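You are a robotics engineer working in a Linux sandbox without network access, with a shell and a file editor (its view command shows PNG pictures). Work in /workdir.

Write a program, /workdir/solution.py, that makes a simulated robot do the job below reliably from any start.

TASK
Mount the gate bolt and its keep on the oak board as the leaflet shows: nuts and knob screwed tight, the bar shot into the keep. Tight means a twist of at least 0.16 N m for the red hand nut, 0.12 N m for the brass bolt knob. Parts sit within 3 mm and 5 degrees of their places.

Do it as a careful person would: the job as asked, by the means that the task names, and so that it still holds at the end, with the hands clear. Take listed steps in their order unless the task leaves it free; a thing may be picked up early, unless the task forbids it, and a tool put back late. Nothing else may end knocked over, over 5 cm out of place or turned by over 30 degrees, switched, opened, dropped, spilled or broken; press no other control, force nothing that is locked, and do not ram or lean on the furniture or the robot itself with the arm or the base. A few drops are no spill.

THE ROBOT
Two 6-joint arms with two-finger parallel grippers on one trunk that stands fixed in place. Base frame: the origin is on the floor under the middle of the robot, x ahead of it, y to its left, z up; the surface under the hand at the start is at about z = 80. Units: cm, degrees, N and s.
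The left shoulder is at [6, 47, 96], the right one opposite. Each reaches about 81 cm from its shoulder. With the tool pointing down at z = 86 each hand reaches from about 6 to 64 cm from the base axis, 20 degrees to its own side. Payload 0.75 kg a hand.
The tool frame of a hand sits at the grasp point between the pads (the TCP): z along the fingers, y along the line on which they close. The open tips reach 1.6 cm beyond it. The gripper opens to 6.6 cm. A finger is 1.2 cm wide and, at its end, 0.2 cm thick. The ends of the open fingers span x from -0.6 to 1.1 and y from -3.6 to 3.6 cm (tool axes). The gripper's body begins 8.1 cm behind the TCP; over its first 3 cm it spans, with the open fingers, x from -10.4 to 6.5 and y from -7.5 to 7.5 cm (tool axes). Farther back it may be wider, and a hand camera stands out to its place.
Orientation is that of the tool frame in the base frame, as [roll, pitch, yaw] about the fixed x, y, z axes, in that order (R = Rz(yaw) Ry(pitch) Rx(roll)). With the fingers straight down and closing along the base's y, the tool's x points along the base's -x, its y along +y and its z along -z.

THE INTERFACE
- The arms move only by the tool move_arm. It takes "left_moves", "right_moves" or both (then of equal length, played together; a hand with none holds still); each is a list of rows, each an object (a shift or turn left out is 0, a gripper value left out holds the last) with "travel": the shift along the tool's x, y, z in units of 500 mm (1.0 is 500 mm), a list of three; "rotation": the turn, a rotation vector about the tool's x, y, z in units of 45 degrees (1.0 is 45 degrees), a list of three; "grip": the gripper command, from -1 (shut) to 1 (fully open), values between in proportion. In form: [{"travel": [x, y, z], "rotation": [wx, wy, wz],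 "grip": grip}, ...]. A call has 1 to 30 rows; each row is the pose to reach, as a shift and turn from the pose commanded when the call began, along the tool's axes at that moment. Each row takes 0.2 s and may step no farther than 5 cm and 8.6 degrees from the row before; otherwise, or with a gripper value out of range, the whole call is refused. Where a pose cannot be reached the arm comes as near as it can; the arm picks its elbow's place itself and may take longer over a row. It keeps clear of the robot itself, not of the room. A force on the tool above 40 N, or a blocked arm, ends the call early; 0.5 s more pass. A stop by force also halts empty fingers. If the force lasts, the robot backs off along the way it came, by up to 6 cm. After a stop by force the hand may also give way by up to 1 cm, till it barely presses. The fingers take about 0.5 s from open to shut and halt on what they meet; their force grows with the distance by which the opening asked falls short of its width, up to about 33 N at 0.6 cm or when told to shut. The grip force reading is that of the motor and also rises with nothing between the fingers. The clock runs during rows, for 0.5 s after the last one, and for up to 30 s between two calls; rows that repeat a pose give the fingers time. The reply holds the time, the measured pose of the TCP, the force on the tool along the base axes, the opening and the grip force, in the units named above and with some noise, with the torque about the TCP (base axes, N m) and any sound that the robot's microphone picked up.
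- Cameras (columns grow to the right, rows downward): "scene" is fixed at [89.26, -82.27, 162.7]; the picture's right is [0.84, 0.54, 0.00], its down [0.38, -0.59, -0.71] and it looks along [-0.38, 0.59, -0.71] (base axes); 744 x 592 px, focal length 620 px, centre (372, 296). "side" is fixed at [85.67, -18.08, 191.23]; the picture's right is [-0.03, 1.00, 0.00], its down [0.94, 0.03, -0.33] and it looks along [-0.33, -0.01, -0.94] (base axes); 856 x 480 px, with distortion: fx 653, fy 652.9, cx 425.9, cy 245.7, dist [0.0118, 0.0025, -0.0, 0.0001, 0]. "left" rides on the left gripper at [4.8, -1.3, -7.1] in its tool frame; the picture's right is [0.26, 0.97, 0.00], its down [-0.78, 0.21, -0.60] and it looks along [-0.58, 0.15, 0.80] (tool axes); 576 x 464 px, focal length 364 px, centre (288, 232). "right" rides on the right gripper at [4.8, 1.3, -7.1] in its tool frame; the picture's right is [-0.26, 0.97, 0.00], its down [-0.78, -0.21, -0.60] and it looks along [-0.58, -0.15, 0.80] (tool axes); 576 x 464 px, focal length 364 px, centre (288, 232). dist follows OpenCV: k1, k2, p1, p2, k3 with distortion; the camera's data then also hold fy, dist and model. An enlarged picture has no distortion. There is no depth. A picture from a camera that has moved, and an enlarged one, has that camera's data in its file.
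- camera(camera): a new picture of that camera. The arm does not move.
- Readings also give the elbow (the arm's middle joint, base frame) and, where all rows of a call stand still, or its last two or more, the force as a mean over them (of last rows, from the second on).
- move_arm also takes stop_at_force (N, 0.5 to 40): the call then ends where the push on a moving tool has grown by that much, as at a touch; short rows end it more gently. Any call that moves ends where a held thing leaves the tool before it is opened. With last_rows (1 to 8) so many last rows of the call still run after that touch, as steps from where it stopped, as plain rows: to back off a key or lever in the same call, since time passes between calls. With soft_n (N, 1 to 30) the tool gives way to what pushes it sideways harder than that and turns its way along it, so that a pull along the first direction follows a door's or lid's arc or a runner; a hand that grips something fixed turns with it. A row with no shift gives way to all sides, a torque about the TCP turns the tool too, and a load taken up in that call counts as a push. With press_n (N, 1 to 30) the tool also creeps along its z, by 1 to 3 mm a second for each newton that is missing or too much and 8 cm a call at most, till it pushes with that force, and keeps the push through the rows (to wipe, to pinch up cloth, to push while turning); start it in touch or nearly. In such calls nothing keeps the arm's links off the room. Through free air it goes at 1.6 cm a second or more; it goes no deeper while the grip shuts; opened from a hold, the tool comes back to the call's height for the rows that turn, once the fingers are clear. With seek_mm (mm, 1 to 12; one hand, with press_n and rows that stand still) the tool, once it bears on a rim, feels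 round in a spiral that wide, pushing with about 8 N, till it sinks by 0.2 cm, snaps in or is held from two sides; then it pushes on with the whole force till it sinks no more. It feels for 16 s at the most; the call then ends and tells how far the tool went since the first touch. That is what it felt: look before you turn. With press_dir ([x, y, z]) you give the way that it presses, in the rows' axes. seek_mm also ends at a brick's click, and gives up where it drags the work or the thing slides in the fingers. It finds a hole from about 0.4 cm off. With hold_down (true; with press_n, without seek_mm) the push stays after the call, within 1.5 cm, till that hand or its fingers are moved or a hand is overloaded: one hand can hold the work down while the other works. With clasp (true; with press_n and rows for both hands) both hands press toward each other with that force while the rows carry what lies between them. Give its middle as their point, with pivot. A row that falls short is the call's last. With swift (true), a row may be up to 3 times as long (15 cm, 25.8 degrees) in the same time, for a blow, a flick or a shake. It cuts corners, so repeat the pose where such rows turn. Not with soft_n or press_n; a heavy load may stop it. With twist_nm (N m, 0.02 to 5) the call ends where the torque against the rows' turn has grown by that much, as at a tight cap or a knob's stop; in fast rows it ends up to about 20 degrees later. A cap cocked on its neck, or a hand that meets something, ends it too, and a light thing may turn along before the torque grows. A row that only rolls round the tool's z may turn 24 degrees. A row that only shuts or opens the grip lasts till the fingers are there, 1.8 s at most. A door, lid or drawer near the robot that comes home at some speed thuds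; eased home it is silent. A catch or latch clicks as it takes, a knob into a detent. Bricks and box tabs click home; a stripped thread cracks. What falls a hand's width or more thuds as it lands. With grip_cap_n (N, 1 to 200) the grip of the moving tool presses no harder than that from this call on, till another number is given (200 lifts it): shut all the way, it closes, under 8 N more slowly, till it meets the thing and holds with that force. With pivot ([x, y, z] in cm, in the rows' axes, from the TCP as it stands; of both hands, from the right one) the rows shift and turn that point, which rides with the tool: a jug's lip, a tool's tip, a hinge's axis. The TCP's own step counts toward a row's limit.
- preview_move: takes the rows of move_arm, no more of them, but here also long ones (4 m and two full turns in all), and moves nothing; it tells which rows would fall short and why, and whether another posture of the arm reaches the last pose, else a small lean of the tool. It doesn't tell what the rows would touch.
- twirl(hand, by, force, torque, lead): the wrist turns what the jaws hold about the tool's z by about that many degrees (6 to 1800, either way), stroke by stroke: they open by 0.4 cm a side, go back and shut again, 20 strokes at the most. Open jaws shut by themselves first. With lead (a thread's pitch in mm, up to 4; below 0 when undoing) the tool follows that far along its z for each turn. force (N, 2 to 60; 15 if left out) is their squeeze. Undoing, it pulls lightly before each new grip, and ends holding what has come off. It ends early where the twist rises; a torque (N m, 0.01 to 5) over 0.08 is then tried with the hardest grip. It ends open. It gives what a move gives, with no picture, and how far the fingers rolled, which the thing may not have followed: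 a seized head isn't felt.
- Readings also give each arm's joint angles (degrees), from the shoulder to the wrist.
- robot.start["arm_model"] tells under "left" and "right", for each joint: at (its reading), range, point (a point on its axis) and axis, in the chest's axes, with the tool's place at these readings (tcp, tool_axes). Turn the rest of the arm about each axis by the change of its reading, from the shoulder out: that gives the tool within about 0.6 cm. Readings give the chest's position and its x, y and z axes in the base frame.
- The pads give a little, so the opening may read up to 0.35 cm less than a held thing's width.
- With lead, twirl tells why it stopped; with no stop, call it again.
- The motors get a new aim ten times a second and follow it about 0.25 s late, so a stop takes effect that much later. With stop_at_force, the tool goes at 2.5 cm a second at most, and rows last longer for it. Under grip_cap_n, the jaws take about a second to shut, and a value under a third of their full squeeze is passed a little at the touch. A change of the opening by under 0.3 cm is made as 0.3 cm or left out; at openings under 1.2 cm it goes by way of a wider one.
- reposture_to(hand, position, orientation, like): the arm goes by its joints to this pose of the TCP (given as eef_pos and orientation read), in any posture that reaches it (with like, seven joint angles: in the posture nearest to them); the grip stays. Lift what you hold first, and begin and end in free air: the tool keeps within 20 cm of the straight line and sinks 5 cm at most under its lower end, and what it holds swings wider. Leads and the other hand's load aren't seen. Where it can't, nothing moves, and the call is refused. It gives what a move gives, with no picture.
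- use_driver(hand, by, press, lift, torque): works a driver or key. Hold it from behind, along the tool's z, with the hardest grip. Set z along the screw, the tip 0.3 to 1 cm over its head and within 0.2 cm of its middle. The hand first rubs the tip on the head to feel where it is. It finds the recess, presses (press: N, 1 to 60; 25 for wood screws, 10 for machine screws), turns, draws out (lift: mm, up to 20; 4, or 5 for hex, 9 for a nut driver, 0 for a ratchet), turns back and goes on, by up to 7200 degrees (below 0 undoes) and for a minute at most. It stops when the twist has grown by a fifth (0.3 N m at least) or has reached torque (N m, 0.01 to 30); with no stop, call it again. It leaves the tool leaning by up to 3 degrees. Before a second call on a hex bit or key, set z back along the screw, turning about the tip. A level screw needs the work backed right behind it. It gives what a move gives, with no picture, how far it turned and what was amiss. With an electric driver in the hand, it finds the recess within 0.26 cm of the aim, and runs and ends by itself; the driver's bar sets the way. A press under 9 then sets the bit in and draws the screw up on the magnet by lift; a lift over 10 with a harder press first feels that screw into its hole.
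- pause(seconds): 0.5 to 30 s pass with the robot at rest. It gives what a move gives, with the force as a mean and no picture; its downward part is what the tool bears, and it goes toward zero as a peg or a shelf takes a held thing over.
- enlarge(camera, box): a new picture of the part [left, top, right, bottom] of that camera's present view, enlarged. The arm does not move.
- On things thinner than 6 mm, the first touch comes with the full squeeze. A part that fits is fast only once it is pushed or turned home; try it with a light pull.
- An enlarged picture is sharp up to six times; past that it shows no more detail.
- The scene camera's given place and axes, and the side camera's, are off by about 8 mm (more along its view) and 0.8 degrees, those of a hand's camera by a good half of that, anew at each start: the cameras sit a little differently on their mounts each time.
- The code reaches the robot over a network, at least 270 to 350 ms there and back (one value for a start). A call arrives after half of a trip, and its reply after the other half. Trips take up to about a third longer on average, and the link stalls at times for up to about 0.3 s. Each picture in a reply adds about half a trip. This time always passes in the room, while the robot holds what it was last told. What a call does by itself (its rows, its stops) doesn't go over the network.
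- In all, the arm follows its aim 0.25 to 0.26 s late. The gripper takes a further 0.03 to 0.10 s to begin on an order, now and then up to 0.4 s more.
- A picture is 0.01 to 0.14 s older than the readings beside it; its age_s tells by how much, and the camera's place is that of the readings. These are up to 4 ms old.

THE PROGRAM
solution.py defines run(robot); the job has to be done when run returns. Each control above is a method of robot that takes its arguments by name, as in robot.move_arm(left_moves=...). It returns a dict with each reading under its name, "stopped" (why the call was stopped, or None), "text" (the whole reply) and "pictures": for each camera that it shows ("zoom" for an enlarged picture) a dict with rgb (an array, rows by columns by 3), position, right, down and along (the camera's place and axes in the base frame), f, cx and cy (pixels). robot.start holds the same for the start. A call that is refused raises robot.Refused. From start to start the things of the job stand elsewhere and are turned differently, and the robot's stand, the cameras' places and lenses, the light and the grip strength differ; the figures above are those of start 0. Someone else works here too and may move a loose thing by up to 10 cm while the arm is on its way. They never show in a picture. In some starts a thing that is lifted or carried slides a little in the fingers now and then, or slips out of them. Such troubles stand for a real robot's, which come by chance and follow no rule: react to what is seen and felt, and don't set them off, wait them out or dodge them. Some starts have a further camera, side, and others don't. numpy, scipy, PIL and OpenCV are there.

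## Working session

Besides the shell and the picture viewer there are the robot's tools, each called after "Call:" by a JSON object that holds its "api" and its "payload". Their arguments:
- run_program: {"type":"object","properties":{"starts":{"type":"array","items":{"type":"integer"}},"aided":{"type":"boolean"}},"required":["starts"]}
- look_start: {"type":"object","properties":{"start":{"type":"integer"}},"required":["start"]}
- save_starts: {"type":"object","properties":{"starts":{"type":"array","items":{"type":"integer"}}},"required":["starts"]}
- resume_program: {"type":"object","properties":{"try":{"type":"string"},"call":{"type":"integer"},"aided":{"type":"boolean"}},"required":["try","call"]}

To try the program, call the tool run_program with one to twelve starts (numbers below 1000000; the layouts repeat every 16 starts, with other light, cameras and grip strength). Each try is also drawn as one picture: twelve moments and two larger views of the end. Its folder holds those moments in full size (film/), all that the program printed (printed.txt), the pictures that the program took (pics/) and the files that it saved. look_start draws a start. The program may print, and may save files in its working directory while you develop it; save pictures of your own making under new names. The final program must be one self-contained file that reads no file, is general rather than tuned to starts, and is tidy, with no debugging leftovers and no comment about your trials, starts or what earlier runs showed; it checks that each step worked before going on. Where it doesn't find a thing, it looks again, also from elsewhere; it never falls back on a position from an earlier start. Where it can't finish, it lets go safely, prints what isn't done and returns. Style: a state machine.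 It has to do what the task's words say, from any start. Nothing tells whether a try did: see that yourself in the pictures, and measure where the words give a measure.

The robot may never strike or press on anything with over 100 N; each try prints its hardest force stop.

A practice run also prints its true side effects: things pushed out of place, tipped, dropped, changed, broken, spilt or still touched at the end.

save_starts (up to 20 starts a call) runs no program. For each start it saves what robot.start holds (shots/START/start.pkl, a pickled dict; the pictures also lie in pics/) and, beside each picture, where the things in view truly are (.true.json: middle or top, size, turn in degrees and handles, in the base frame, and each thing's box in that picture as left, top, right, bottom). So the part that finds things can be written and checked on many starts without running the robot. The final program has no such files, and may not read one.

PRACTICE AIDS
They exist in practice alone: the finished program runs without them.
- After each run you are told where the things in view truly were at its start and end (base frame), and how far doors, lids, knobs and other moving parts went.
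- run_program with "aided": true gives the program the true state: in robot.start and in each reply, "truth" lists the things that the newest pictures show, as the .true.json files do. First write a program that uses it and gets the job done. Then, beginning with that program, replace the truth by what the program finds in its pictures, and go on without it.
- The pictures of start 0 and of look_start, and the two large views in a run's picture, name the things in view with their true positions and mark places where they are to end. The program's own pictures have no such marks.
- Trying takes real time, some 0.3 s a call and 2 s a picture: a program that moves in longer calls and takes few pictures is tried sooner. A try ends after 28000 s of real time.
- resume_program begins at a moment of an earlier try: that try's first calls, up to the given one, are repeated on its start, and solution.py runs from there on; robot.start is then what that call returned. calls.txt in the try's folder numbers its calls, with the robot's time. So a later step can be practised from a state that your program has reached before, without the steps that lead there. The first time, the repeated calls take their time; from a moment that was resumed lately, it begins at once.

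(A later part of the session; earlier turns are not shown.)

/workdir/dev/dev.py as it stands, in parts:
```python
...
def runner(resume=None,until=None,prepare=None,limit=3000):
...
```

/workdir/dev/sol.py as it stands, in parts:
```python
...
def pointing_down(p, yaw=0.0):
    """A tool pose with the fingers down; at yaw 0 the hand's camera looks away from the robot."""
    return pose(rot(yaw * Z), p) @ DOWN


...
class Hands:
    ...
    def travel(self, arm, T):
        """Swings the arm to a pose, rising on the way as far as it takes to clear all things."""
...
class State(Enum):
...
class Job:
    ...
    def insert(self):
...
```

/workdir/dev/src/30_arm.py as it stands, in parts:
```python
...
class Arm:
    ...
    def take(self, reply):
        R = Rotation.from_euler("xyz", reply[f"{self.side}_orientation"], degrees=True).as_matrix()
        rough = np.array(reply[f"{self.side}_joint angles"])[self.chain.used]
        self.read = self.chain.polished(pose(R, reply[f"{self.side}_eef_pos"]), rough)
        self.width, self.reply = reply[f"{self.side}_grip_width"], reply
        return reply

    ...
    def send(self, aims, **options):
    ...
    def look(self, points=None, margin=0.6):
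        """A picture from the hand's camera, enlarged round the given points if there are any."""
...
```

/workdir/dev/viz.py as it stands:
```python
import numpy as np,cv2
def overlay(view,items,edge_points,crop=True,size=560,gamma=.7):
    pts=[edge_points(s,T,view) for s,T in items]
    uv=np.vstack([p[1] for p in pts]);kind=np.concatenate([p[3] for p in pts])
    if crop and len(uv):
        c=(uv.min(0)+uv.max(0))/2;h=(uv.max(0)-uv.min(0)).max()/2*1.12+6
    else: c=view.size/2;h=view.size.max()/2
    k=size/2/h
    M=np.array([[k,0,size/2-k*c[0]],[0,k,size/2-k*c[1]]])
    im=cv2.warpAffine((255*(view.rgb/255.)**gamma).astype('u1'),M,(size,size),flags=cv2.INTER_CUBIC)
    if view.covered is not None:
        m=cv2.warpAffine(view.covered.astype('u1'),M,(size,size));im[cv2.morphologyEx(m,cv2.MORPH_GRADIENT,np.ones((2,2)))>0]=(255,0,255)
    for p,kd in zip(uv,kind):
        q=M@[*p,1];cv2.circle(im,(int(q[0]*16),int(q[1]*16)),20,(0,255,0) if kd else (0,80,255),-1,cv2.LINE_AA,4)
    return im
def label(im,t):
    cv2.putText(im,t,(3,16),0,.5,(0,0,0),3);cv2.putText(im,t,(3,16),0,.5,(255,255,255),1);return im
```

```bash
cd /workdir; cat dev/src/70_hands.py
```

```text
# ---------------------------------------------------------------- handling

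# Where each hand looks from: x, y to its own side, z, yaw to its own side, lean.
OUTLOOKS = [(17, 24, 112, 0, 0), (18, 4, 111, -10, 0), (31, 2, 107, -20, 0), (30, 12, 107, 55, 0), (40, 8, 105, 0, 12),
            (42, 22, 110, 0, 8), (30, 18, 111, 0, 0), (40, 35, 110, 0, 8), (26, 36, 112, 20, 0)]
CLOSE_SPANS = 0.5, 0.35, 0.25, 0.16, 0.1


class Hands:
    """Both arms at work over the bench."""

    def __init__(self, robot, bench):
        self.bench, self.arms = bench, [Arm(robot, side) for side in ("right", "left")]

    def other(self, arm):
        return self.arms[1 - self.arms.index(arm)]

    def room(self, arm, but=None, clutter=()):
        other = self.other(arm)
        held = Thing(other.held.kind, other.T @ other.held.T).boxes if other.held else []
        return Room([*self.bench.boxes(but), *held, *clutter], other.bulk(other.q, other.width))

    def travel(self, arm, T):
        """Swings the arm to a pose, rising on the way as far as it takes to clear all things."""
        room, t = self.room(arm, clutter=self.bench.clutter()), np.linspace(0, 1, 25)[:, None]
        line = arm.q + t * (arm.joints_for(T) - arm.q)
        hump = np.sin(np.pi / 2 * np.minimum(1, 4 * np.minimum(t, 1 - t))) * [0, -1, 0, 0, 1, 0]
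        P = arm.held.corners if arm.held else PAD[None]
        load = np.vstack([np.c_[P.mean(0) + k * (P - P.mean(0)), np.zeros(len(P))] for k in (1, 0.6, 0.2)])
        way = t[:, 0] * (np.linalg.norm(T[:3, 3] - arm.T[:3, 3]) + np.ptp(line[:, 5]) / 8)
        routes = []
        for rise in (0, 3, 6, 10, 15, 22):
            route = np.clip(line + rise * hump, arm.chain.low + 0.5, arm.chain.high - 0.5)
            gaps = np.array([room.gaps(np.vstack([arm.bulk(q, arm.width), placed(arm.chain.forward(q), load)])).min()
                             for q in route])
            needed = np.minimum(2.5, np.minimum(gaps[0] + 0.3 * way, gaps[-1] + 0.3 * way[::-1]) - 0.3)
            routes.append(((needed - gaps).max(), route))
            if routes[-1][0] <= 0:
                break
        path = arm.paced(min(routes, key=lambda r: r[0])[1], 2.4 if arm.held else 3.2)
        arm.follow(path + path[-1:])

    def park(self, arm):
        T = pointing_down((15, 30 * arm.sign, 113))
        if np.linalg.norm(arm.miss(T)) > 8:
            self.travel(arm, T)

    def look_round(self, variation, calibrate=False):
        """Pictures of the whole bench from both hands; each variation looks from other places."""
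        views, k = [], variation % 4
        for arm in self.arms:
            self.park(arm)
        for arm in self.arms:
            if arm.opening < arm.WIDEST:
                arm.jaws(arm.WIDEST)
            for i, (x, y, z, yaw, lean) in enumerate(OUTLOOKS[:9 if arm.sign > 0 or variation else 7]):
                y, z, yaw = y + (0, 3, 1, 5)[k], z - (0, 1, 4, 2)[k], yaw + (0, 20, -20, 40)[k]
                self.travel(arm, pose(rot(-lean * Y), (x, y * arm.sign, z)) @ pointing_down((0, 0, 0), yaw * arm.sign))
                if calibrate and i >= 2 and arm.mount is arm.given_mount:
                    measure_mount(arm)
                views.append(arm.look())
            self.park(arm)
        for view in views:
            view.arm.mask_fingers(view)
        return views, min(measure_joints(self.arms, views))

    def cover_load(self, arm, view):
        for part in arm.held.boxes if arm.held else []:
            view.cover(corners([part], view.T @ inv(arm.mount)), 0.008 * view.f)
        return view

    def vantage(self, arm, T, points, heights=(3, 5)):
        """A pose near T from which the camera sees these points past the fingers and what they hold."""
        room, lens, options = self.room(arm), arm.lens, []
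        across = unit(T[:3, 1] * [1, 1, 0])
        for x, y, z in itertools.product((0, -2.5, 2.5, 5), (0, -4, 4, -7, 7), heights):
            A = shift(x * np.cross(across, -Z) + y * across + z * Z) @ T
            lens.T, lens.width = A @ arm.mount, arm.width
            arm.mask_fingers(lens)
            hidden = 1 - self.cover_load(arm, lens).shows(points).mean()
            options.append((10 * hidden + 0.3 * np.linalg.norm([x, y, z]), A))
        return cheapest([cost for cost, _ in options], lambda i: (
            options[i][0] + 0.3 * strain(arm, options[i][1], arm.width, room, 0.0), options[i][1]))[1]

    def sight_oak(self, arm, points, but=None, wide=True):
        """Measures the oak board's pose, most exactly near these points on it; returns the pictures."""
        oak = self.bench.oak
        views = [arm.look()] if wide else []
        views = [self.cover_load(arm, view) for view in views + [arm.look(apply(oak.T, points), 1.5)]]
        level = pose(swing(oak.T[:3, 2], Z) @ oak.T[:3, :3], oak.T[:3, 3])
        sights, frame = [(self.bench.assembly(but), view) for view in views], shift(np.mean(points, 0))
        sigma = (1, 1, 0.4, 0.6, 0.6, 3) if wide else (0.3, 0.3, 0.1, 0.3, 0.3, 1.5)
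        T, share = surest(fit(sights, oak.T, sigma, spans, level, frame)
                          for spans in (CLOSE_SPANS, (1.2, 0.8) + CLOSE_SPANS))
        if share < 0.4:
            raise Setback("the oak board is not where it was")
        oak.T = T
        return views

    def sight_held(self, arm):
        """Measures how the part sits in the fingers."""
        held = arm.held
        if abs(arm.width - arm.grip.width + 0.12) > 0.33:
            raise Setback(f"the {arm.side} hand has no proper hold on the {held.kind.name}")
        view = arm.look(apply(arm.T, held.corners))
        view.T, frame = arm.mount, inv(held.T) @ shift(PAD)
        shape = held.kind.detailed if arm.grip.use == MOUNT else held.kind.shape
        sigma = 0.4, 0.08, 0.3, 4 if held.kind is PLATE else 1, 6, 1.5

        def from_slip(x=0, z=0, tilt=0):
            return fit([(shape, view)], shift(PAD + [x, 0, z]) @ turn(tilt * Y) @ shift(-PAD) @ held.T, sigma,
                       CLOSE_SPANS, frame=frame)

        T, share = from_slip()
        if share < held.kind.sure:
            T, share = surest([(T, share)] + [from_slip(*slip) for slip in
                                              itertools.product((-0.6, 0, 0.6), (0, 0.5), (-14, 0, 14))])
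        if share < 0.7 * held.kind.sure:
            raise Setback(f"the {held.kind.name} is not seen in the {arm.side} hand")
        held.T = T
        return view

    def close_in(self, arm, T, grip, force=200):
        """Brings the open fingers the last short way to the pose T and shuts them."""
        near = T @ shift(0, 0, -0.8)
        if np.linalg.norm(arm.miss(T, PAD)[:3]) > 1.2:
            arm.slide_to(near, 0.8)
            arm.settle(near, PAD, T[:3, 2], 0.08, 0.4)
        arm.slide_to(T, 0.4, learn=False)
        if np.linalg.norm(arm.miss(T, PAD)[:3]) > 0.12:
            arm.trim(T, PAD, T[:3, 2], 0.05)
        arm.jaws(0, force)
        if abs(arm.width - grip.width + 0.12) > 0.33:
            raise Setback(f"the {arm.side} hand closed to {arm.width:.1f} cm, not on {grip.width:.1f} cm")

    def grasp(self, arm, thing, pick, view, lying):
        """Takes a part of which a first picture has been taken from behind the grip."""
        kind = thing.kind
        arm.slide_to(thing.T @ pick.T @ shift(0, 0, -2.5))
        views = [view, arm.look(thing.corners)]
        T, share = fit([(kind.shape, v) for v in views], thing.T, 0.5 * np.array(kind.sigma), CLOSE_SPANS)
        if share < 0.75 * kind.sure:
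            raise Setback(f"the {kind.name} is not where it was")
        thing.T = levelled(kind, alike(kind, T, thing.T)) if lying else alike(kind, T, thing.T)
        target = thing.T @ pick.T
        self.close_in(arm, target, pick.grip)
        seen = inv(arm.T) @ thing.T
        arm.held, arm.grip = Thing(kind, shift(0, inv(pick.T)[1, 3] - seen[1, 3], 0) @ seen), pick.grip

    def let_go(self, arm, gap=1.4, back=4.0):
        arm.held = None
        arm.jaws(arm.width + gap)
        self.back_off(arm, back)

    def back_off(self, arm, back):
        """Draws the hand back along the fingers, as far as the arm reaches."""
        for share in (1, 0.6, 0.3):
            T = arm.T @ shift(0, 0, -back * share)
            if arm.chain.solve(T, 1.0) is not None:
                return arm.slide_to(T)

    def set_down(self, arm, spot):
        """Puts the held part down loose; returns it as it then lies."""
        self.travel(arm, shift(0, 0, 3) @ spot @ inv(arm.held.T))
        self.sight_held(arm)
        thing, T = Thing(arm.held.kind, spot), spot @ inv(arm.held.T)
        arm.slide_to(shift(0, 0, 0.6) @ T)
        for depth in (0.25, 0.55):
            arm.slide_to(shift(0, 0, -depth) @ T, 0.3, learn=False)
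            if arm.miss(shift(0, 0, -depth) @ T, PAD)[2] < -0.2:
                break
        thing.T = levelled(thing.kind, arm.T @ arm.held.T)
        self.bench.loose.append(thing)
        self.let_go(arm)

    def lower(self, arm, goal, entry, depth):
        """Lowers the held part over its goal till it is that deep past the entry; true if it got there."""
        def at(height, aside=(0, 0)):
            return shift(*aside, height) @ goal @ inv(arm.held.T)

        def sunk():
            return entry - ((arm.T @ arm.held.T)[2, 3] - goal[2, 3])

        arm.slide_to(at(entry + 0.45), 1.0)
        arm.settle(at(entry + 0.35), arm.held.T[:3, 3], within=0.035, slack=0.15)
        arm.slide_to(at(entry - depth - 0.3), 0.2, learn=False)
        if sunk() < 0.6 * depth:
            turns = np.linspace(0, 3, 26)
            spiral = 0.25 * np.minimum(turns / 2.6, (3 - turns) / 0.4) * np.exp(2j * np.pi * turns)
            arm.follow([arm.joints_for(at(entry - depth - 0.3, (c.real, c.imag))) for c in spiral], False)
        if sunk() < 0.6 * depth:
            arm.slide_to(at(entry + 1.0), 0.5)
            return False
        return True

    def wind(self, arm, T, angles, press, **options):
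        """Turns a gripped part, now at T, clockwise through these angles; true if its torque ended that."""
        G = inv(T) @ arm.T
        return arm.follow([arm.joints_for(T @ shift(0, 0, -press - PITCH * a / 360) @ turn(-a * Z) @ G)
                           for a in angles], False, **options)
```

```bash
cd /workdir; cat dev/src/80_job.py
```

```text
# ---------------------------------------------------------------- the job

class State(Enum):
    CALIBRATE = auto()
    SURVEY = auto()
    PLAN = auto()
    PICK = auto()
    RELAY = auto()
    HAND_OVER = auto()
    SEAT = auto()
    SCREW = auto()
    TIGHTEN = auto()
    INSERT = auto()
    SHOOT = auto()
    INSPECT = auto()
    RECOVER = auto()
    GIVE_UP = auto()
    DONE = auto()


def around(xy, radius, heights):
    return np.array([[xy[0] + x, xy[1] + y, z] for x in (-radius, radius) for y in (-radius, radius) for z in heights])


class Job:
    """Each state is a method of the same name that returns the next state."""

    SETBACKS = 7  # allowed for each step
    LIGHT_GRIP = 12.0

    def __init__(self, robot):
        self.bench = Bench()
        self.hands = Hands(robot, self.bench)
        self.state, self.todo, self.step = State.CALIBRATE, list(STEPS), STEPS[0]
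        self.arm = self.choice = None
        self.surveys = self.setbacks = self.plans = self.strokes = self.inspections = 0

    def advance(self):
        try:
            self.state = getattr(self, self.state.name.lower())()
        except Setback as setback:
            print(f"{self.step.name}, {self.state.name.lower()}: {setback}")
            self.setbacks += 1
            self.state = State.RECOVER if self.setbacks <= self.SETBACKS else State.GIVE_UP

    def planner(self, step=None):
        return Planner(self.bench, self.hands.arms, step or self.step)

    def finish_step(self):
        print(f"{self.step.name}: done")
        self.todo.remove(self.step)
        self.setbacks = self.plans = self.strokes = 0
        return State.PLAN

    def marks(self):
        """Points on the oak board that show where the present part has to go."""
        kind, place = self.step.kind, self.step.place
        if kind is BAR:
            return around((REAR_GUIDE + 0.5, 0), 1.0, (SHEET, GUIDE_TOP))
        if kind is KNOB:
            return around(self.bench.mounted["bar"].T[:2, 3], 0.6, [BAR_Z + 0.65])
        studs = {PLATE: STUDS[:2], KEEP: [STUDS[2], (KEEP_X, 2)], NUT: [place[:2, 3]]}[kind]
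        return np.vstack([around(xy, 0.35, (SHEET, STUD_TOP)) for xy in studs])

    def calibrate(self):
        return self.survey(calibrate=True)

    def survey(self, calibrate=False):
        calibrate = calibrate or any(arm.mount is arm.given_mount for arm in self.hands.arms)
        self.surveys += 1
        views, matches = self.hands.look_round(self.surveys - 1, calibrate)
        if matches < 40:
            raise Setback("too little of the table is seen to check the arms against")
        missed = self.bench.survey(views, [step.kind for step in self.todo if step.name not in self.bench.mounted])
        if OAK in missed:
            raise Setback("the oak board is not found")
        return State.PLAN

    def plan(self):
        if not self.todo:
            return State.INSPECT
        self.step, self.plans = self.todo[0], self.plans + 1
        if self.plans > 12:
            self.plans = 0
            raise Setback("no headway")
        if self.step.name in self.bench.mounted:
            return State.SHOOT if self.step.kind is BAR else State.SCREW
        things = [thing for thing in self.bench.loose if thing.kind is self.step.kind]
        self.choice = self.planner().fetch(things)
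        if not self.choice:
            raise Setback(f"the {self.step.kind.name} is {'out of reach' if things else 'not found'}")
        self.arm = self.choice.arm
        return State.PICK

    def pick(self):
        arm, pick, thing, kind = self.arm, self.choice, self.choice.thing, self.step.kind
        self.hands.park(self.hands.other(arm))
        self.hands.travel(arm, thing.T @ pick.T @ shift(0, 0, -HOVER))
        view, planned = arm.look(thing.corners, 2.5), thing.T @ pick.T
        ground = shift(*thing.middle[:2], max(TABLE, thing.corners[:, 2].min() - 0.4))
        T, share = identify(kind, [thing.T] + [ground @ rest for rest in kind.rests if kind is NUT], [view])
        if share < 0.85 * kind.sure:
            raise Setback(f"the {kind.name} is not where it was")
        thing.T = levelled(kind, alike(kind, T, thing.T))
        change = difference(thing.T @ pick.T @ shift(PAD), planned @ shift(PAD))
        if np.linalg.norm(change[:3]) > 1.2 or np.linalg.norm(change[3:]) > 7:
            return State.PLAN
        arm.jaws(pick.grip.opening)
        self.hands.grasp(arm, thing, pick, view, lying=True)
        self.bench.loose.remove(thing)
        arm.slide_to(shift(0, 0, HOVER / 2) @ arm.T, 0.8)
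        self.hands.sight_held(arm)
        if pick.spot is not None:
            return State.RELAY
        return State.HAND_OVER if pick.grip.use == GIVE else State.INSERT if kind is BAR else State.SEAT

    def relay(self):
        self.hands.set_down(self.arm, self.choice.spot)
        return State.PLAN

    def hand_over(self):
        giver, taker, kind = self.arm, self.hands.other(self.arm), self.step.kind
        _, meeting = self.planner().meeting(giver, inv(giver.held.T), giver.grip.opening)
        if not meeting:
            raise Setback("the hands cannot meet")
        place, take = meeting
        self.hands.travel(giver, place @ inv(giver.held.T))
        self.hands.sight_held(giver)
        thing = Thing(kind, giver.T @ giver.held.T)
        self.hands.travel(taker, thing.T @ take.T @ shift(0, 0, -HOVER))
        view = taker.look(thing.corners, 2.0)
        T, share = examine(kind, thing.T, [view])
        if share < 0.7 * kind.sure:
            raise Setback(f"the {kind.name} is not seen in the other hand")
        thing.T = alike(kind, T, thing.T)
        if kind is BAR and hole_depth(thing.T, [view]) < UNSEEN:
            raise Setback("the bar's hole is on another face")
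        taker.jaws(take.grip.opening)
        self.hands.grasp(taker, thing, take, view, lying=False)
        self.hands.let_go(giver, 1.8, HOVER)
        self.hands.park(giver)
        self.hands.sight_held(taker)
        self.arm = taker
        return State.INSERT if kind is BAR else State.SEAT

    def place_of(self, step):
        """Where a part belongs on the oak board, as the parts under it really lie."""
        return shift(*self.bench.mounted["bar"].T[:2, 3], step.place[2, 3]) if step.kind is KNOB else step.place

    def seat(self):
        arm, step, bench, hands = self.arm, self.step, self.bench, self.hands
        if step.thread:
            G = inv(arm.held.T)
            start = self.planner().arc(arm, GRIPS[step.kind][0])[0]
            spin = turn((start - angle_about(Z, GRIPS[step.kind][0].T[:3, 0], G[:3, 0]) - 3) * Z)
        else:
            spin = self.planner().mounting(arm, inv(arm.held.T), arm.grip.opening)[1]
        for _ in range(3):
            T = bench.oak.T @ self.place_of(step) @ spin @ inv(arm.held.T)
            hands.travel(arm, hands.vantage(arm, T, apply(bench.oak.T, self.marks())))
            views = hands.sight_oak(arm, self.marks())
            if step.kind is KNOB:
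                bench.refit("bar", views, (0.3, 0.05, 0.01, 0.01, 0.01, 0.2), CLOSE_SPANS)
            goal = bench.oak.T @ self.place_of(step) @ spin
            arm.slide_to(shift(0, 0, step.entry + 1.5) @ goal @ inv(arm.held.T))
            hands.sight_held(arm)
            if hands.lower(arm, goal, step.entry, step.entry - step.thread if step.thread else 0.5):
                break
        else:
            raise Setback(f"the {step.kind.name} does not go on")
        bench.mounted[step.name] = Thing(step.kind, self.place_of(step) @ shift(0, 0, step.thread))
        if step.thread:
            return State.SCREW
        arm.slide_to(shift(0, 0, -0.15) @ goal @ inv(arm.held.T), 0.3, learn=False)
        if step.kind is PLATE:
            self.make_room(arm)
        hands.let_go(arm, 0.8 if step.kind is KEEP else 1.4)
        views = hands.sight_oak(arm, corners(step.kind.boxes, step.place), step.name)
        share = bench.refit(step.name, views, (0.1, 0.1, 0.5, 3, 3, 2), CLOSE_SPANS)
        off = difference(bench.mounted[step.name].T, step.place)
        if share < 0.8 * step.kind.sure or np.linalg.norm(off[:3]) > 0.35 or np.linalg.norm(off[3:]) > 5:
            del bench.mounted[step.name]
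            raise Setback(f"the {step.kind.name} does not lie in its place")
        bench.mounted[step.name].T = shift(*off[:2], 0) @ step.place @ turn(off[5] * Z)
        return self.finish_step()

    def make_room(self, arm):
        """Draws the oak board a little away from the leaflet if a hand could hardly turn the keep's nut there."""
        oak, was = self.bench.oak, self.bench.oak.T
        for distance in (0, 1.5, 2.0, 2.5):
            oak.T = was @ shift(-distance, 0, 0)
            first, last = self.planner(STEPS[4]).arc(self.hands.arms[0], GRIPS[NUT][0])
            if first - last >= 150:
                break
        if distance:
            arm.slide_to(shift(oak.T[:3, 3] - was[:3, 3]) @ arm.T, 0.3, learn=False)

    def regrip(self, spin, force):
        """Takes hold of the part that is being screwed, at that spin of the hand; returns the part's pose."""
        arm, step, bench, hands, grip = self.arm, self.step, self.bench, self.hands, GRIPS[self.step.kind][0]
        part = bench.mounted[step.name]

        def place():
            return bench.oak.T @ shift(part.T[:3, 3]) @ turn(spin * Z)

        far = np.linalg.norm(arm.miss(place() @ grip.T, PAD)[:3]) > 1.5
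        arm.held = None
        arm.jaws(grip.opening)
        if far:
            hands.travel(arm, place() @ grip.T @ shift(0, 0, -3))
        else:
            arm.roll(arm.joints_for(place() @ grip.T)[5] - arm.q[5])
        views = hands.sight_oak(arm, part.corners, step.name, wide=far)
        if bench.refit(step.name, views, (0.1, 0.1, 0.3, 0.5, 0.5, 0.01), CLOSE_SPANS[1:]) < 0.8 * step.kind.sure:
            del bench.mounted[step.name]
            raise Setback(f"the {step.kind.name} is not on its thread")
        hands.close_in(arm, place() @ grip.T, grip, force)
        return place()

    def screw(self):
        step, arm = self.step, self.arm
        if not arm.held:
            arcs = [(self.planner().arc(a, GRIPS[step.kind][0]), a) for a in self.hands.arms]
            arm = self.arm = max(arcs, key=lambda found: found[0][0] - found[0][1] + 60 * (found[1] is arm))[1]
            self.hands.park(self.hands.other(arm))
        first, last = self.planner().arc(arm, GRIPS[step.kind][0])
        if first - last < 30:
            raise Setback("there is no room to turn the hand")
        if arm.held:
            arm.jaws(0, self.LIGHT_GRIP)
            T = arm.T @ arm.held.T
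            T, press = pose(swing(T[:3, 2], Z) @ T[:3, :3], T[:3, 3]), 0.25
            arm.held = None
        else:
            T, press = self.regrip(first, self.LIGHT_GRIP), 0.15
        self.strokes += (first - last) / 360
        if self.strokes > step.thread / PITCH + 5:
            self.strokes = 0
            raise Setback(f"the {step.kind.name} does not get tight")
        tight = self.hands.wind(arm, T, np.linspace(2, first - last - 5, (first - last) // 8 + 1), press, twist_nm=0.1)
        part = self.bench.mounted[step.name]
        part.T = shift(0, 0, 0 if tight else -PITCH * (first - last) / 360) @ part.T
        return State.TIGHTEN if tight else State.SCREW

    def tighten(self):
        step, arm = self.step, self.arm
        first, last = self.planner().arc(arm, GRIPS[step.kind][0])
        T, turned = self.regrip(first, 200), 0
        while arm.twist < step.torque:
            turned += 2.5 if arm.twist > 0.06 else 5
            if turned > min(45, first - last):
                return State.SCREW
            arm.follow([arm.joints_for(T @ shift(0, 0, -0.35) @ turn(-turned * Z) @ GRIPS[step.kind][0].T)], False)
        height = self.bench.mounted[step.name].T[2, 3] - step.place[2, 3]
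        self.hands.let_go(arm)
        if height > 0.3:
            raise Setback(f"the {step.kind.name} is tight but stands {height:.1f} cm too high")
        return self.finish_step()

    def channel(self, x, lift=0.06):
        """The bar's pose in the guides with its middle at x on the oak board."""
        return self.bench.on_oak("bolt plate").T @ shift(x - PLATE_X, 0, BAR_Z + lift)

    def bar_x(self, arm):
        return (inv(self.bench.oak.T) @ arm.T @ arm.held.T)[0, 3]

    def push(self, arm, end, stride):
        """Slides the held bar on to that x, watching the board; false if the board goes along instead."""
        while end - self.bar_x(arm) > 0.15:
            x, was = self.bar_x(arm), self.bench.oak.T
            T = self.channel(min(end, x + stride)) @ inv(arm.held.T)
            arm.slide_to(T, 0.35)
            arm.trim(T, PAD, was[:3, 0])
            self.hands.sight_oak(arm, self.marks(), "bar")
            if (inv(was) @ self.bench.oak.T)[0, 3] > 0.4:
                return False
        return True

    def insert(self):
        arm, bench, hands = self.arm, self.bench, self.hands
        hands.travel(arm, shift(0, 0, 2.5) @ self.channel(BAR_START - 0.5) @ inv(arm.held.T))
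        hands.sight_oak(arm, self.marks())
        nose = 8.5 * X
        for aside in ((0, 0), (0, 0.15), (0, -0.12), (0.15, 0), (-0.15, 0), None):
            if aside is None:
                raise Setback("the bar does not go into the guide")
            hands.sight_held(arm)
            arm.slide_to(self.channel(BAR_START - 0.3, 0.15) @ inv(arm.held.T), 0.8)
            hands.sight_oak(arm, self.marks())
            hands.sight_held(arm)
            T = self.channel(BAR_START + 0.2) @ shift(0, *aside) @ inv(arm.held.T)
            arm.settle(T, apply(arm.held.T, nose), bench.oak.T[:3, 0], 0.04, 0.2)
            was = bench.oak.T
            arm.slide_to(shift(1.5 * was[:3, 0]) @ T, 0.2)
            hands.sight_oak(arm, self.marks())
            if self.bar_x(arm) + 8.5 > REAR_GUIDE + 0.55:
                break
            arm.slide_to(T, 0.5)
        end = self.planner().farthest(arm, inv(arm.held.T), arm.grip.width, self.bar_x(arm))
        if not self.push(arm, end, 3.0):
            arm.slide_to(self.channel(BAR_START - 0.5) @ inv(arm.held.T), 0.5)
            raise Setback("the bar sticks in the guide")
        bench.mounted["bar"] = Thing(BAR, shift(self.bar_x(arm), 0, BAR_Z))
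        hands.let_go(arm)
        return State.SHOOT

    def sight_bar(self, arm):
        bar = self.bench.mounted["bar"]
        views = self.hands.sight_oak(arm, apply(bar.T, [[-8.5, 0, 0], [1, 0, 0]]), "bar")
        if self.bench.refit("bar", views, (0.5, 0.1, 0.1, 0.1, 2, 1), (0.8,) + CLOSE_SPANS) < 0.8 * BAR.sure:
            del self.bench.mounted["bar"]
            raise Setback("the bar is not in the guides")
        return bar.T[0, 3]

    def shoot(self):
        bench, hands, bar = self.bench, self.hands, self.bench.mounted["bar"]
        self.strokes += 1
        if self.strokes > 7:
            self.strokes = 0
            raise Setback("the bar does not go home")
        x = bar.T[0, 3]
        pick = self.planner().pushing(BAR_ENDS, x) if x < BAR_X - 3.5 else None
        pick = pick or self.planner().pushing(BAR_NUDGES, x)
        if not pick:
            raise Setback("the bar's end is out of reach")
        arm, grip = pick.arm, pick.grip
        self.arm = arm
        hands.park(hands.other(arm))
        hands.travel(arm, bench.on_oak("bar").T @ grip.T @ shift(0, 0, -3.5))
        if self.sight_bar(arm) < BAR_X - 0.12:
            T = bench.on_oak("bar").T
            arm.jaws(grip.opening)
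            if grip.width:
                hands.close_in(arm, T @ grip.T, grip)
                arm.held, arm.grip = Thing(BAR, inv(arm.T) @ T), grip
                self.push(arm, self.planner().farthest(arm, inv(arm.held.T), grip.width, bar.T[0, 3]), 2.2)
                bar.T = shift(self.bar_x(arm), 0, BAR_Z)
                hands.let_go(arm)
            else:
                P = placed(grip.T, hand_balls(0.0, arm.sign, FINE))
                slack = -8.5 - P[np.abs(P[:, 2]) < 0.55, 0].max()
                arm.slide_to(T @ shift(slack - 0.5, 0, 0) @ grip.T, 0.8)
                arm.settle(T @ shift(slack - 0.4, 0, 0) @ grip.T, PAD, T[:3, 0], 0.08)
                arm.slide_to(self.channel(BAR_X + slack, 0) @ grip.T, 0.25)
                bar.T = shift((inv(bench.oak.T) @ arm.T @ inv(grip.T))[0, 3] - slack, 0, BAR_Z)
                arm.slide_to(shift(-0.5 * T[:3, 0]) @ arm.T)
                arm.jaws(arm.WIDEST)
                hands.back_off(arm, 3.5)
            self.sight_bar(arm)
        return self.finish_step() if bar.T[0, 3] > BAR_X - 0.18 else State.SHOOT

    def inspect(self):
        for arm in self.hands.arms:
            self.hands.park(arm)
        return State.DONE

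    def free_hands(self):
        """Gets both hands clear of the work, and sets down what they hold."""
        for arm in self.hands.arms:
            holding = arm.held and self.step.name not in self.bench.mounted and arm.width > 0.5
            if not holding:
                self.hands.let_go(arm, 1.0 * (arm.opening < 0.1), 4.0 * (arm.T[2, 3] < TABLE + 20))
        for arm in self.hands.arms:
            if arm.held:
                self.hands.park(self.hands.other(arm))
                arm.slide_to(shift(0, 0, 2) @ arm.T)
                thing, grip = Thing(arm.held.kind, arm.T @ arm.held.T), replace(arm.grip, T=inv(arm.held.T))
                pick = self.planner().relay(thing, [Pick(arm, thing, np.eye(4), grip)], self.hands.room(arm), False)[1]
                self.hands.set_down(arm, pick.spot)

    def recover(self):
        self.free_hands()
        return State.SURVEY

    def give_up(self):
        try:
            self.free_hands()
            for arm in self.hands.arms:
                self.hands.park(arm)
        except Setback as setback:
            print(f"could not clear the hands: {setback}")
        print("not done:", ", ".join(step.name for step in self.todo))
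        return State.DONE


def run(robot):
    job = Job(robot)
    while job.state is not State.DONE:
        job.advance()
```

View /workdir/start0/pics/000_scene.png

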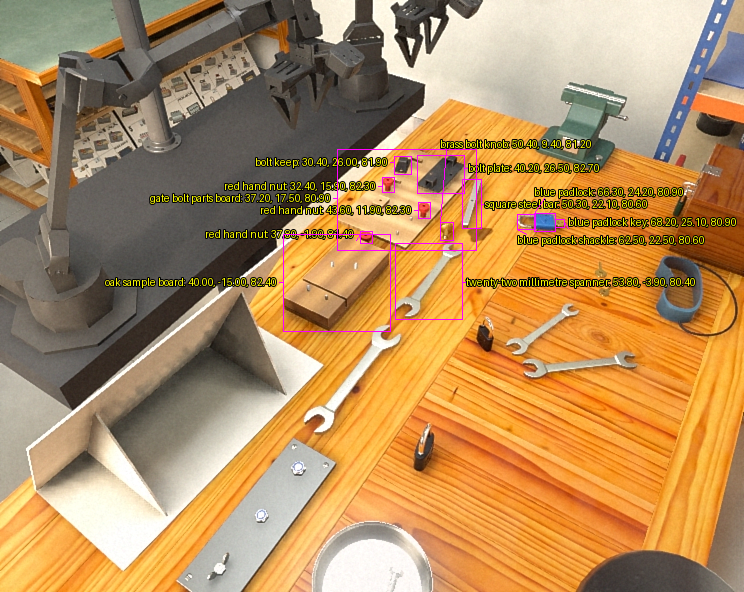

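```bash
cd /workdir; ls runs | tail -12; cat dev/lead.py; python - <<'E'
import numpy as np
np.set_printoptions(precision=2,suppress=True,linewidth=220)
D=np.loadtxt('runs/017_start39/lead.txt')
for r in D[22:75]:
    print(int(r[0]),int(r[1]),int(r[2]),r[3],'n',int(r[-1]),'lead',r[4:10],'step',np.clip(r[16:22],-9,9),'miss',r[22:28])
E
```

```text
016_start41
016_start42
016_start43
016_start44
016_start45
016_start46
016_start47
017_start32
017_start36
017_start39
017_start44
018_start32
import sys,glob,numpy as np
np.set_printoptions(precision=2,suppress=True,linewidth=200)
for f in sys.argv[1:]:
    D=np.loadtxt(f'runs/{f}/lead.txt')
    for sg in(1,-1):
        d=D[(D[:,1]==sg)&(D[:,2]==1)]
        if len(d)<15:continue
        lead,head,step,res,Jz,q=[d[:,4+6*i:10+6*i] for i in range(6)];w=d[:,3]
        print(f,sg,len(d))
        for j in range(6):
            m=np.abs(step[:,j])>0.03
            A=np.c_[head[m,j],(w*Jz[:,j])[m],Jz[m,j]-Jz[m,j].mean(),np.ones(m.sum())]
            x=np.linalg.solve(A.T@A+np.diag([0,1e-2,1e-2,0]),A.T@lead[m,j]);r=lead[m,j]-A@x
            print('  j',j,'fric,give,posture,const',x,'sd %.2f'%r.std(),'res sd %.2f'%res[m,j].std())Traceback (most recent call last):
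  File "<stdin>", line 3, in <module>
    arr = _read(fname, dtype=dtype, comment=comment, delimiter=delimiter,
                converters=converters, skiplines=skiprows, usecols=usecols,
                unpack=unpack, ndmin=ndmin, encoding=encoding,
                max_rows=max_rows, quote=quotechar)
    fh = np.lib._datasource.open(fname, 'rt', encoding=encoding)
    return ds.open(path, mode, encoding=encoding, newline=newline)
           ~~~~~~~^^^^^^^^^^^^^^^^^^^^^^^^^^^^^^^^^^^^^^^^^^^^^^^^
    raise FileNotFoundError(f"{path} not found.")
FileNotFoundError: runs/017_start39/lead.txt not found.
```

```bash
cd /workdir; ls runs/018_start32; python - <<'E'
import numpy as np
np.set_printoptions(precision=2,suppress=True,linewidth=220,formatter={'float':lambda v:f'{v:5.2f}'})
D=np.loadtxt('runs/018_start32/lead.txt')
for r in D[0:48]:
    print(int(r[0]),int(r[2]),r[3],'n',int(r[-1]),'L',r[4:10],'S',np.clip(r[16:22],-9,9),'M',r[22:28])
E
```

```text
calls.txt
film
film.png
lead.txt
moves.txt
ov
pics
printed.txt
snap
solution.py
trace.txt
68 1 0.0 n 31 L [ 0.15 -1.01 -0.07  0.27 -0.02 -0.15] S [ 0.73 -2.15 -0.52 -0.67  2.55 -9.00] M [ 0.04 -0.26  0.31  0.44 -0.24 -0.05]
71 1 0.0 n 6 L [ 0.19  0.89  0.31  0.06 -0.14  0.27] S [ 0.14  2.73  2.64 -0.14 -5.19  0.34] M [ 0.07  0.27 -0.22 -0.01  0.21  0.19]
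73 1 0.0 n 6 L [-0.09  0.75  0.65  0.53 -0.41 -0.18] S [-0.09  1.43  1.16  0.33 -2.67 -0.07] M [-0.02 -0.01  0.23  0.15 -0.17 -0.16]
74 0 0.0 n 6 L [-0.10  0.85  0.63  0.53 -0.37 -0.18] S [-0.03  0.70  0.60  0.14 -1.25 -0.15] M [-0.03  0.09  0.09  0.08 -0.04 -0.09]
75 1 0.0 n 4 L [-0.09  0.86  0.56  0.53 -0.35 -0.12] S [ 0.00  0.11  0.06  0.00  0.00 -0.02] M [ 0.01  0.12  0.03 -0.00  0.01 -0.01]
77 1 2.1 n 6 L [ 0.03 -1.49 -0.35  0.33  0.06 -0.26] S [ 0.00 -1.71 -1.03  0.02  2.74 -0.04] M [ 0.07 -0.34  0.26 -0.00 -0.05 -0.15]
79 1 2.1 n 5 L [ 0.30 -1.40  0.73 -0.13 -0.47  0.12] S [ 0.04 -7.36  9.00 -0.03 -3.77  0.10] M [ 0.14 -0.12  0.44 -0.25 -0.12  0.12]
80 1 2.1 n 5 L [ 0.17  0.49 -0.43  0.13  0.14 -0.00] S [ 0.11  7.25 -9.00 -0.22  3.65  0.02] M [-0.05  0.37 -0.17  0.14  0.11 -0.10]
83 1 2.1 n 4 L [-0.15 -1.61  0.60  0.57 -0.15 -0.29] S [-0.57 -1.78  1.20  1.28  0.20 -1.03] M [-0.12 -0.42  0.19  0.16 -0.23 -0.16]
85 1 2.1 n 5 L [ 0.05  0.58 -0.09  0.29  0.10  0.12] S [-0.18  1.47  1.76  0.28 -3.84 -0.26] M [ 0.14  0.49 -0.60 -0.20  0.58  0.33]
86 0 2.1 n 7 L [ 0.26  0.64 -0.52  0.20 -0.03  0.19] S [ 0.14  1.25 -0.22 -0.20 -0.58  0.33] M [ 0.06  0.30  0.03  0.14  0.16  0.04]
88 1 0.0 n 6 L [ 0.25 -1.20 -0.17  0.29  0.15 -0.03] S [ 0.03 -3.47 -2.01  0.02  5.48 -0.02] M [ 0.04 -0.50 -0.02 -0.09 -0.10  0.13]
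90 1 0.0 n 4 L [ 0.25 -0.94 -0.66  0.44  0.52 -0.28] S [ 0.07 -1.02 -2.20  0.16  3.62 -0.29] M [ 0.02  0.01 -0.50  0.10  0.32 -0.23]
93 1 0.0 n 6 L [ 0.20  0.87  0.32 -0.03  0.04  0.16] S [ 0.18  3.38  0.87 -0.68 -3.68  0.49] M [-0.03  0.31 -0.03 -0.08  0.12  0.12]
95 1 0.0 n 6 L [-0.10  0.55  0.81  0.38 -0.50  0.04] S [-0.16  1.67  1.00  0.21 -2.33 -0.13] M [-0.11 -0.16  0.48  0.03 -0.48  0.13]
96 1 0.0 n 4 L [-0.08  0.53  0.29  0.54  0.07  0.08] S [-0.07  0.00  0.07 -0.07  0.05  0.20] M [-0.03 -0.03 -0.27  0.51 -0.11 -0.08]
97 1 0.0 n 4 L [-0.09  0.56  0.10  0.33  0.13 -0.24] S [ 0.00  0.00  0.00  0.42 -0.55 -0.00] M [-0.02  0.03 -0.19 -0.29  0.44 -0.32]
98 1 0.0 n 4 L [ 0.00  0.51  0.46  0.06 -0.02  0.14] S [-0.06  0.00  0.02 -0.18  0.12 -0.38] M [ 0.08 -0.05  0.02 -0.08 -0.35  0.21]
99 1 0.0 n 4 L [ 0.01  0.51  0.30  0.39 -0.38  0.01] S [ 0.00  0.00  0.00  0.12 -0.34  0.00] M [ 0.01 -0.00 -0.17 -0.03 -0.11 -0.13]
100 1 0.0 n 4 L [ 0.01  0.50  0.28  0.31  0.04  0.07] S [ 0.00  0.00  0.00  0.00 -0.38 -0.11] M [-0.00 -0.01 -0.02 -0.08  0.37  0.02]
101 0 0.0 n 5 L [ 0.13  1.07  0.59  0.20 -0.32  0.31] S [ 0.05  0.49  0.13 -0.23 -0.22  0.13] M [-0.08  0.44  0.16  0.12 -0.18  0.07]
102 1 0.0 n 4 L [ 0.13  1.06  0.59  0.20 -0.28  0.43] S [ 0.00  0.43  0.14  0.00 -0.14  0.19] M [-0.00  0.43  0.14  0.00 -0.14  0.19]
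104 1 2.1 n 6 L [ 0.08 -1.32 -0.53  0.65  0.17 -0.09] S [ 0.00 -1.70 -1.04  0.02  2.74 -0.05] M [-0.02 -0.20  0.12  0.24 -0.06 -0.23]
106 1 2.1 n 5 L [ 0.25 -1.28  0.73  0.52 -0.54  0.05] S [ 0.05 -7.41  9.00 -0.05 -3.82  0.15] M [ 0.05 -0.09  0.54  0.30 -0.30 -0.17]
107 1 2.1 n 5 L [ 0.10  0.47 -0.35  0.82  0.00 -0.32] S [ 0.00  7.31 -9.00  0.35  3.51 -0.32] M [-0.15  0.24 -0.04  0.14 -0.05 -0.25]
110 1 2.1 n 4 L [-0.22 -1.50  0.40  0.80  0.00 -0.37] S [-0.68 -2.35  2.25  1.56 -0.78 -1.49] M [-0.21 -0.35 -0.02  0.04  0.42 -0.18]
112 1 2.1 n 5 L [-0.19  0.58  0.28  0.56  0.02 -0.24] S [-0.23  1.52  1.57  0.06 -3.22 -0.20] M [-0.07  0.40 -0.14 -0.22  0.23  0.04]
113 0 2.1 n 7 L [ 0.01  0.67  0.33  0.17 -0.29  0.04] S [-0.07  1.17  0.24 -0.22 -0.92  0.05] M [ 0.15  0.29 -0.01 -0.18 -0.20  0.10]
115 1 0.0 n 6 L [-0.01 -1.29  0.05  0.57 -0.31 -0.06] S [ 0.01 -3.47 -2.02  0.01  5.49 -0.01] M [ 0.06 -0.63  0.06  0.29 -0.66 -0.07]
117 1 0.0 n 5 L [ 0.22 -0.86  0.19  0.27  0.05 -0.12] S [ 5.19 -4.18  3.41 -9.00 -1.92  8.92] M [ 0.14  0.11 -0.59 -0.07  0.46 -0.07]
120 1 0.0 n 6 L [ 0.01  0.76  0.23  0.20  0.04  0.22] S [-0.20  3.68  0.50 -1.57 -3.76  1.07] M [ 0.10  0.17 -0.24 -0.10  0.22  0.32]
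122 1 0.0 n 6 L [-0.02  0.83  0.28  0.18  0.12  0.20] S [-0.33  1.69  0.48 -0.07 -2.21  0.19] M [ 0.02  0.16 -0.09 -0.07  0.20  0.15]
123 0 0.0 n 6 L [-0.07  0.97  0.35  0.13 -0.09  0.10] S [-0.15  0.97  0.12 -0.19 -0.82  0.23] M [-0.06  0.22  0.04 -0.09 -0.12 -0.05]
124 1 0.0 n 4 L [-0.07  0.95  0.37  0.11 -0.06  0.10] S [-0.05  0.21  0.05 -0.12 -0.12  0.00] M [-0.05  0.20  0.05 -0.12 -0.11 -0.00]
126 1 2.1 n 6 L [-0.08 -1.27 -0.73  0.43  0.32 -0.15] S [ 0.00 -1.80 -0.96  0.32  2.71 -0.66] M [ 0.03 -0.16  0.10  0.00 -0.08 -0.09]
128 1 2.1 n 5 L [ 0.10 -1.26  0.37  0.56 -0.03 -0.34] S [ 0.36 -7.13  9.00 -0.42 -3.29  1.19] M [-0.08 -0.10  0.38  0.46  0.04 -0.44]
129 1 2.1 n 5 L [-0.16  0.35 -0.17  0.59 -0.21 -0.29] S [-0.44  7.03 -9.00  0.88  3.33 -1.62] M [-0.07  0.09  0.42 -0.07 -0.60  0.03]
132 1 2.1 n 4 L [-0.14 -1.56  0.58  0.70 -0.32 -0.46] S [-0.41 -1.93  1.58  1.30 -0.66 -1.07] M [-0.02 -0.37  0.20  0.07  0.04 -0.15]
134 1 2.1 n 5 L [ 0.14  0.57  0.27  0.28 -0.11  0.25] S [-0.08  1.58  1.77 -0.20 -3.70  0.54] M [ 0.27  0.45 -0.22 -0.05  0.23  0.43]
135 0 2.1 n 7 L [ 0.38  0.75  0.22  0.36  0.04 -0.15] S [ 0.27  1.25  0.15 -0.19 -0.91  0.70] M [ 0.14  0.40 -0.16  0.04  0.27 -0.18]
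137 1 0.0 n 6 L [ 0.21 -1.08 -0.30  0.61  0.21 -0.08] S [ 0.79 -3.93 -1.25  0.53  5.22 -0.36] M [-0.03 -0.39 -0.33 -0.09 -0.02  0.08]
140 1 0.0 n 31 L [ 0.29  0.58  0.50  0.49 -0.08 -0.12] S [ 4.90 -2.81  2.74 -9.00 -0.61  9.00] M [ 0.07 -0.03 -0.12  0.18  0.14 -0.20]
143 1 0.0 n 6 L [-0.20  0.62  0.54  0.43 -0.46 -0.10] S [-1.41  3.36  0.77 -0.69 -4.51  0.18] M [-0.21  0.02 -0.02  0.03 -0.31 -0.05]
145 1 0.0 n 6 L [-0.02  0.53  0.81  0.23 -0.75  0.27] S [-0.84  1.78  0.29 -0.56 -2.42  0.32] M [ 0.07 -0.08  0.26 -0.18 -0.44  0.32]
146 0 0.0 n 6 L [-0.21  0.97  0.85  0.59 -0.96  0.49] S [-0.24  0.81  0.27 -0.42 -1.38  0.45] M [-0.16  0.40  0.17  0.27 -0.43  0.39]
147 1 0.0 n 4 L [-0.15  1.05  0.66  0.88 -0.67  0.37] S [-0.08  0.44  0.09  0.09 -0.26  0.48] M [-0.11  0.48 -0.01  0.23 -0.14  0.26]
149 1 2.1 n 6 L [ 0.02 -1.58 -0.25  0.59 -0.20 -0.17] S [ 0.00 -1.92 -0.85  0.75  2.54 -1.34] M [ 0.10 -0.43  0.26 -0.08 -0.03 -0.21]
151 1 2.1 n 5 L [ 0.33 -1.05  0.20  0.13 -0.03  0.05] S [ 0.61 -6.89  9.00 -0.88 -2.72  2.13] M [ 0.20  0.28 -0.20 -0.17  0.59 -0.08]
```

```bash
cd /workdir; cat > solution.py <<'E'
import sys;sys.path.insert(0,'/workdir/dev')
from dev import *
def prep(job,R):
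    H=job.hands;arm=H.arms[1]
    H.travel(arm,pointing_down((35,15,95)))
    f=open('exp.txt','w')
    def p(tag):
        r=arm.reply;f.write(f"{tag} {r['left_orientation']} {r['left_eef_pos']} J{np.array(r['left_joint angles'])[arm.chain.used]} lead {arm.aim-arm.read}\n")
    for i in range(6):
        arm.take(R.pause(seconds=.5));p('pause')
    for i in range(3):
        arm.look();p('look')
    for j in (4,2,1,3):
        for s in [.12]*9+[-.12]*12:
            a=arm.aim.copy();a[j]+=s*(2 if j==1 else 1);arm.send([a,a]);p(f'j{j}{s:+}')
    job.state=State.DONE
run=runner(prepare=prep)
E
```

```text
(no output)
```

Call:
{"api": "run_program", "payload": {"starts": [32]}}

```text
start 32: the program ran to its end; ended at 116 s after 94 calls; force stops 0; side effects: none; picture: runs/019_start32/film.png
truly, at the start (base frame, cm): bolt plate middle [40.2, 26.5, 82.7], turned -90.0 degrees; bolt keep middle [30.4, 26.0, 81.9], turned 18.0 degrees; square steel bar middle [50.3, 22.1, 80.6], turned -74.0 degrees; red hand nut middle [32.4, 15.9, 82.3], turned 136.0 degrees; red hand nut middle [37.8, -1.9, 81.4], turned -179.0 degrees; red hand nut middle [43.6, 11.9, 82.3], turned 64.0 degrees; brass bolt knob middle [50.4, 9.4, 81.2], turned 22.0 degrees; oak sample board middle [40.0, -15.0, 82.4], turned -90.0 degrees; gate bolt parts board middle [37.2, 17.5, 80.9], turned -90.0 degrees; twenty-two millimetre spanner middle [53.8, -3.9, 80.4], turned -88.0 degrees; blue padlock shackle middle [62.5, 22.5, 80.6], slid to 0.95 (shut 0.0, open 0.9); blue padlock middle [66.3, 24.2, 80.9], turned -65.0 degrees; small padlock shackle middle [69.6, -13.2, 85.2], slid to 0.8 (shut 0.0, open 0.8); twenty-four millimetre spanner middle [54.6, -31.5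, 80.5], turned 91.0 degrees; blue padlock key middle [68.2, 25.1, 80.9], turned -65.0 degrees; small padlock middle [69.6, -13.2, 81.6], turned 145.0 degrees
truly, at the end (base frame, cm): bolt plate middle [40.2, 26.5, 82.7], turned -90.0 degrees; bolt keep middle [30.4, 26.0, 81.9], turned 18.0 degrees; square steel bar middle [50.3, 22.1, 80.6], turned -74.0 degrees; red hand nut middle [32.4, 15.9, 82.3], turned 136.0 degrees; red hand nut middle [37.8, -1.9, 81.4], turned -179.0 degrees; red hand nut middle [43.6, 11.9, 82.3], turned 64.0 degrees; brass bolt knob middle [50.4, 9.4, 81.2], turned 22.0 degrees; gate bolt parts board middle [37.2, 17.5, 80.9], turned -90.0 degrees; oak sample board middle [40.0, -15.0, 82.4], turned -90.0 degrees; twenty-two millimetre spanner middle [53.8, -3.9, 80.4], turned -88.0 degrees; blue padlock shackle middle [62.5, 22.5, 80.6], slid to 0.95 (shut 0.0, open 0.9); blue padlock middle [66.3, 24.2, 80.9], turned -65.0 degrees; blue padlock key middle [68.2, 25.1, 80.9], turned -65.0 degrees; small padlock shackle middle [69.6, -13.2, 85.2], slid to 0.8 (shut 0.0, open 0.8); twenty-four millimetre spanner middle [54.6, -31.5, 80.5], turned 91.0 degrees; small padlock middle [69.6, -13.2, 81.6], turned 145.0 degrees
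truly, parts that move: blue padlock shackle slides from 0 (shut) to 9 (open) mm: 9.5 at the start, 9.5 to 9.5 on the way, 9.5 at the end; small padlock shackle slides from 0 (shut) to 8 (open) mm: 8 at the start, 8 to 8 on the way, 8 at the end
end 116s todo 7
```

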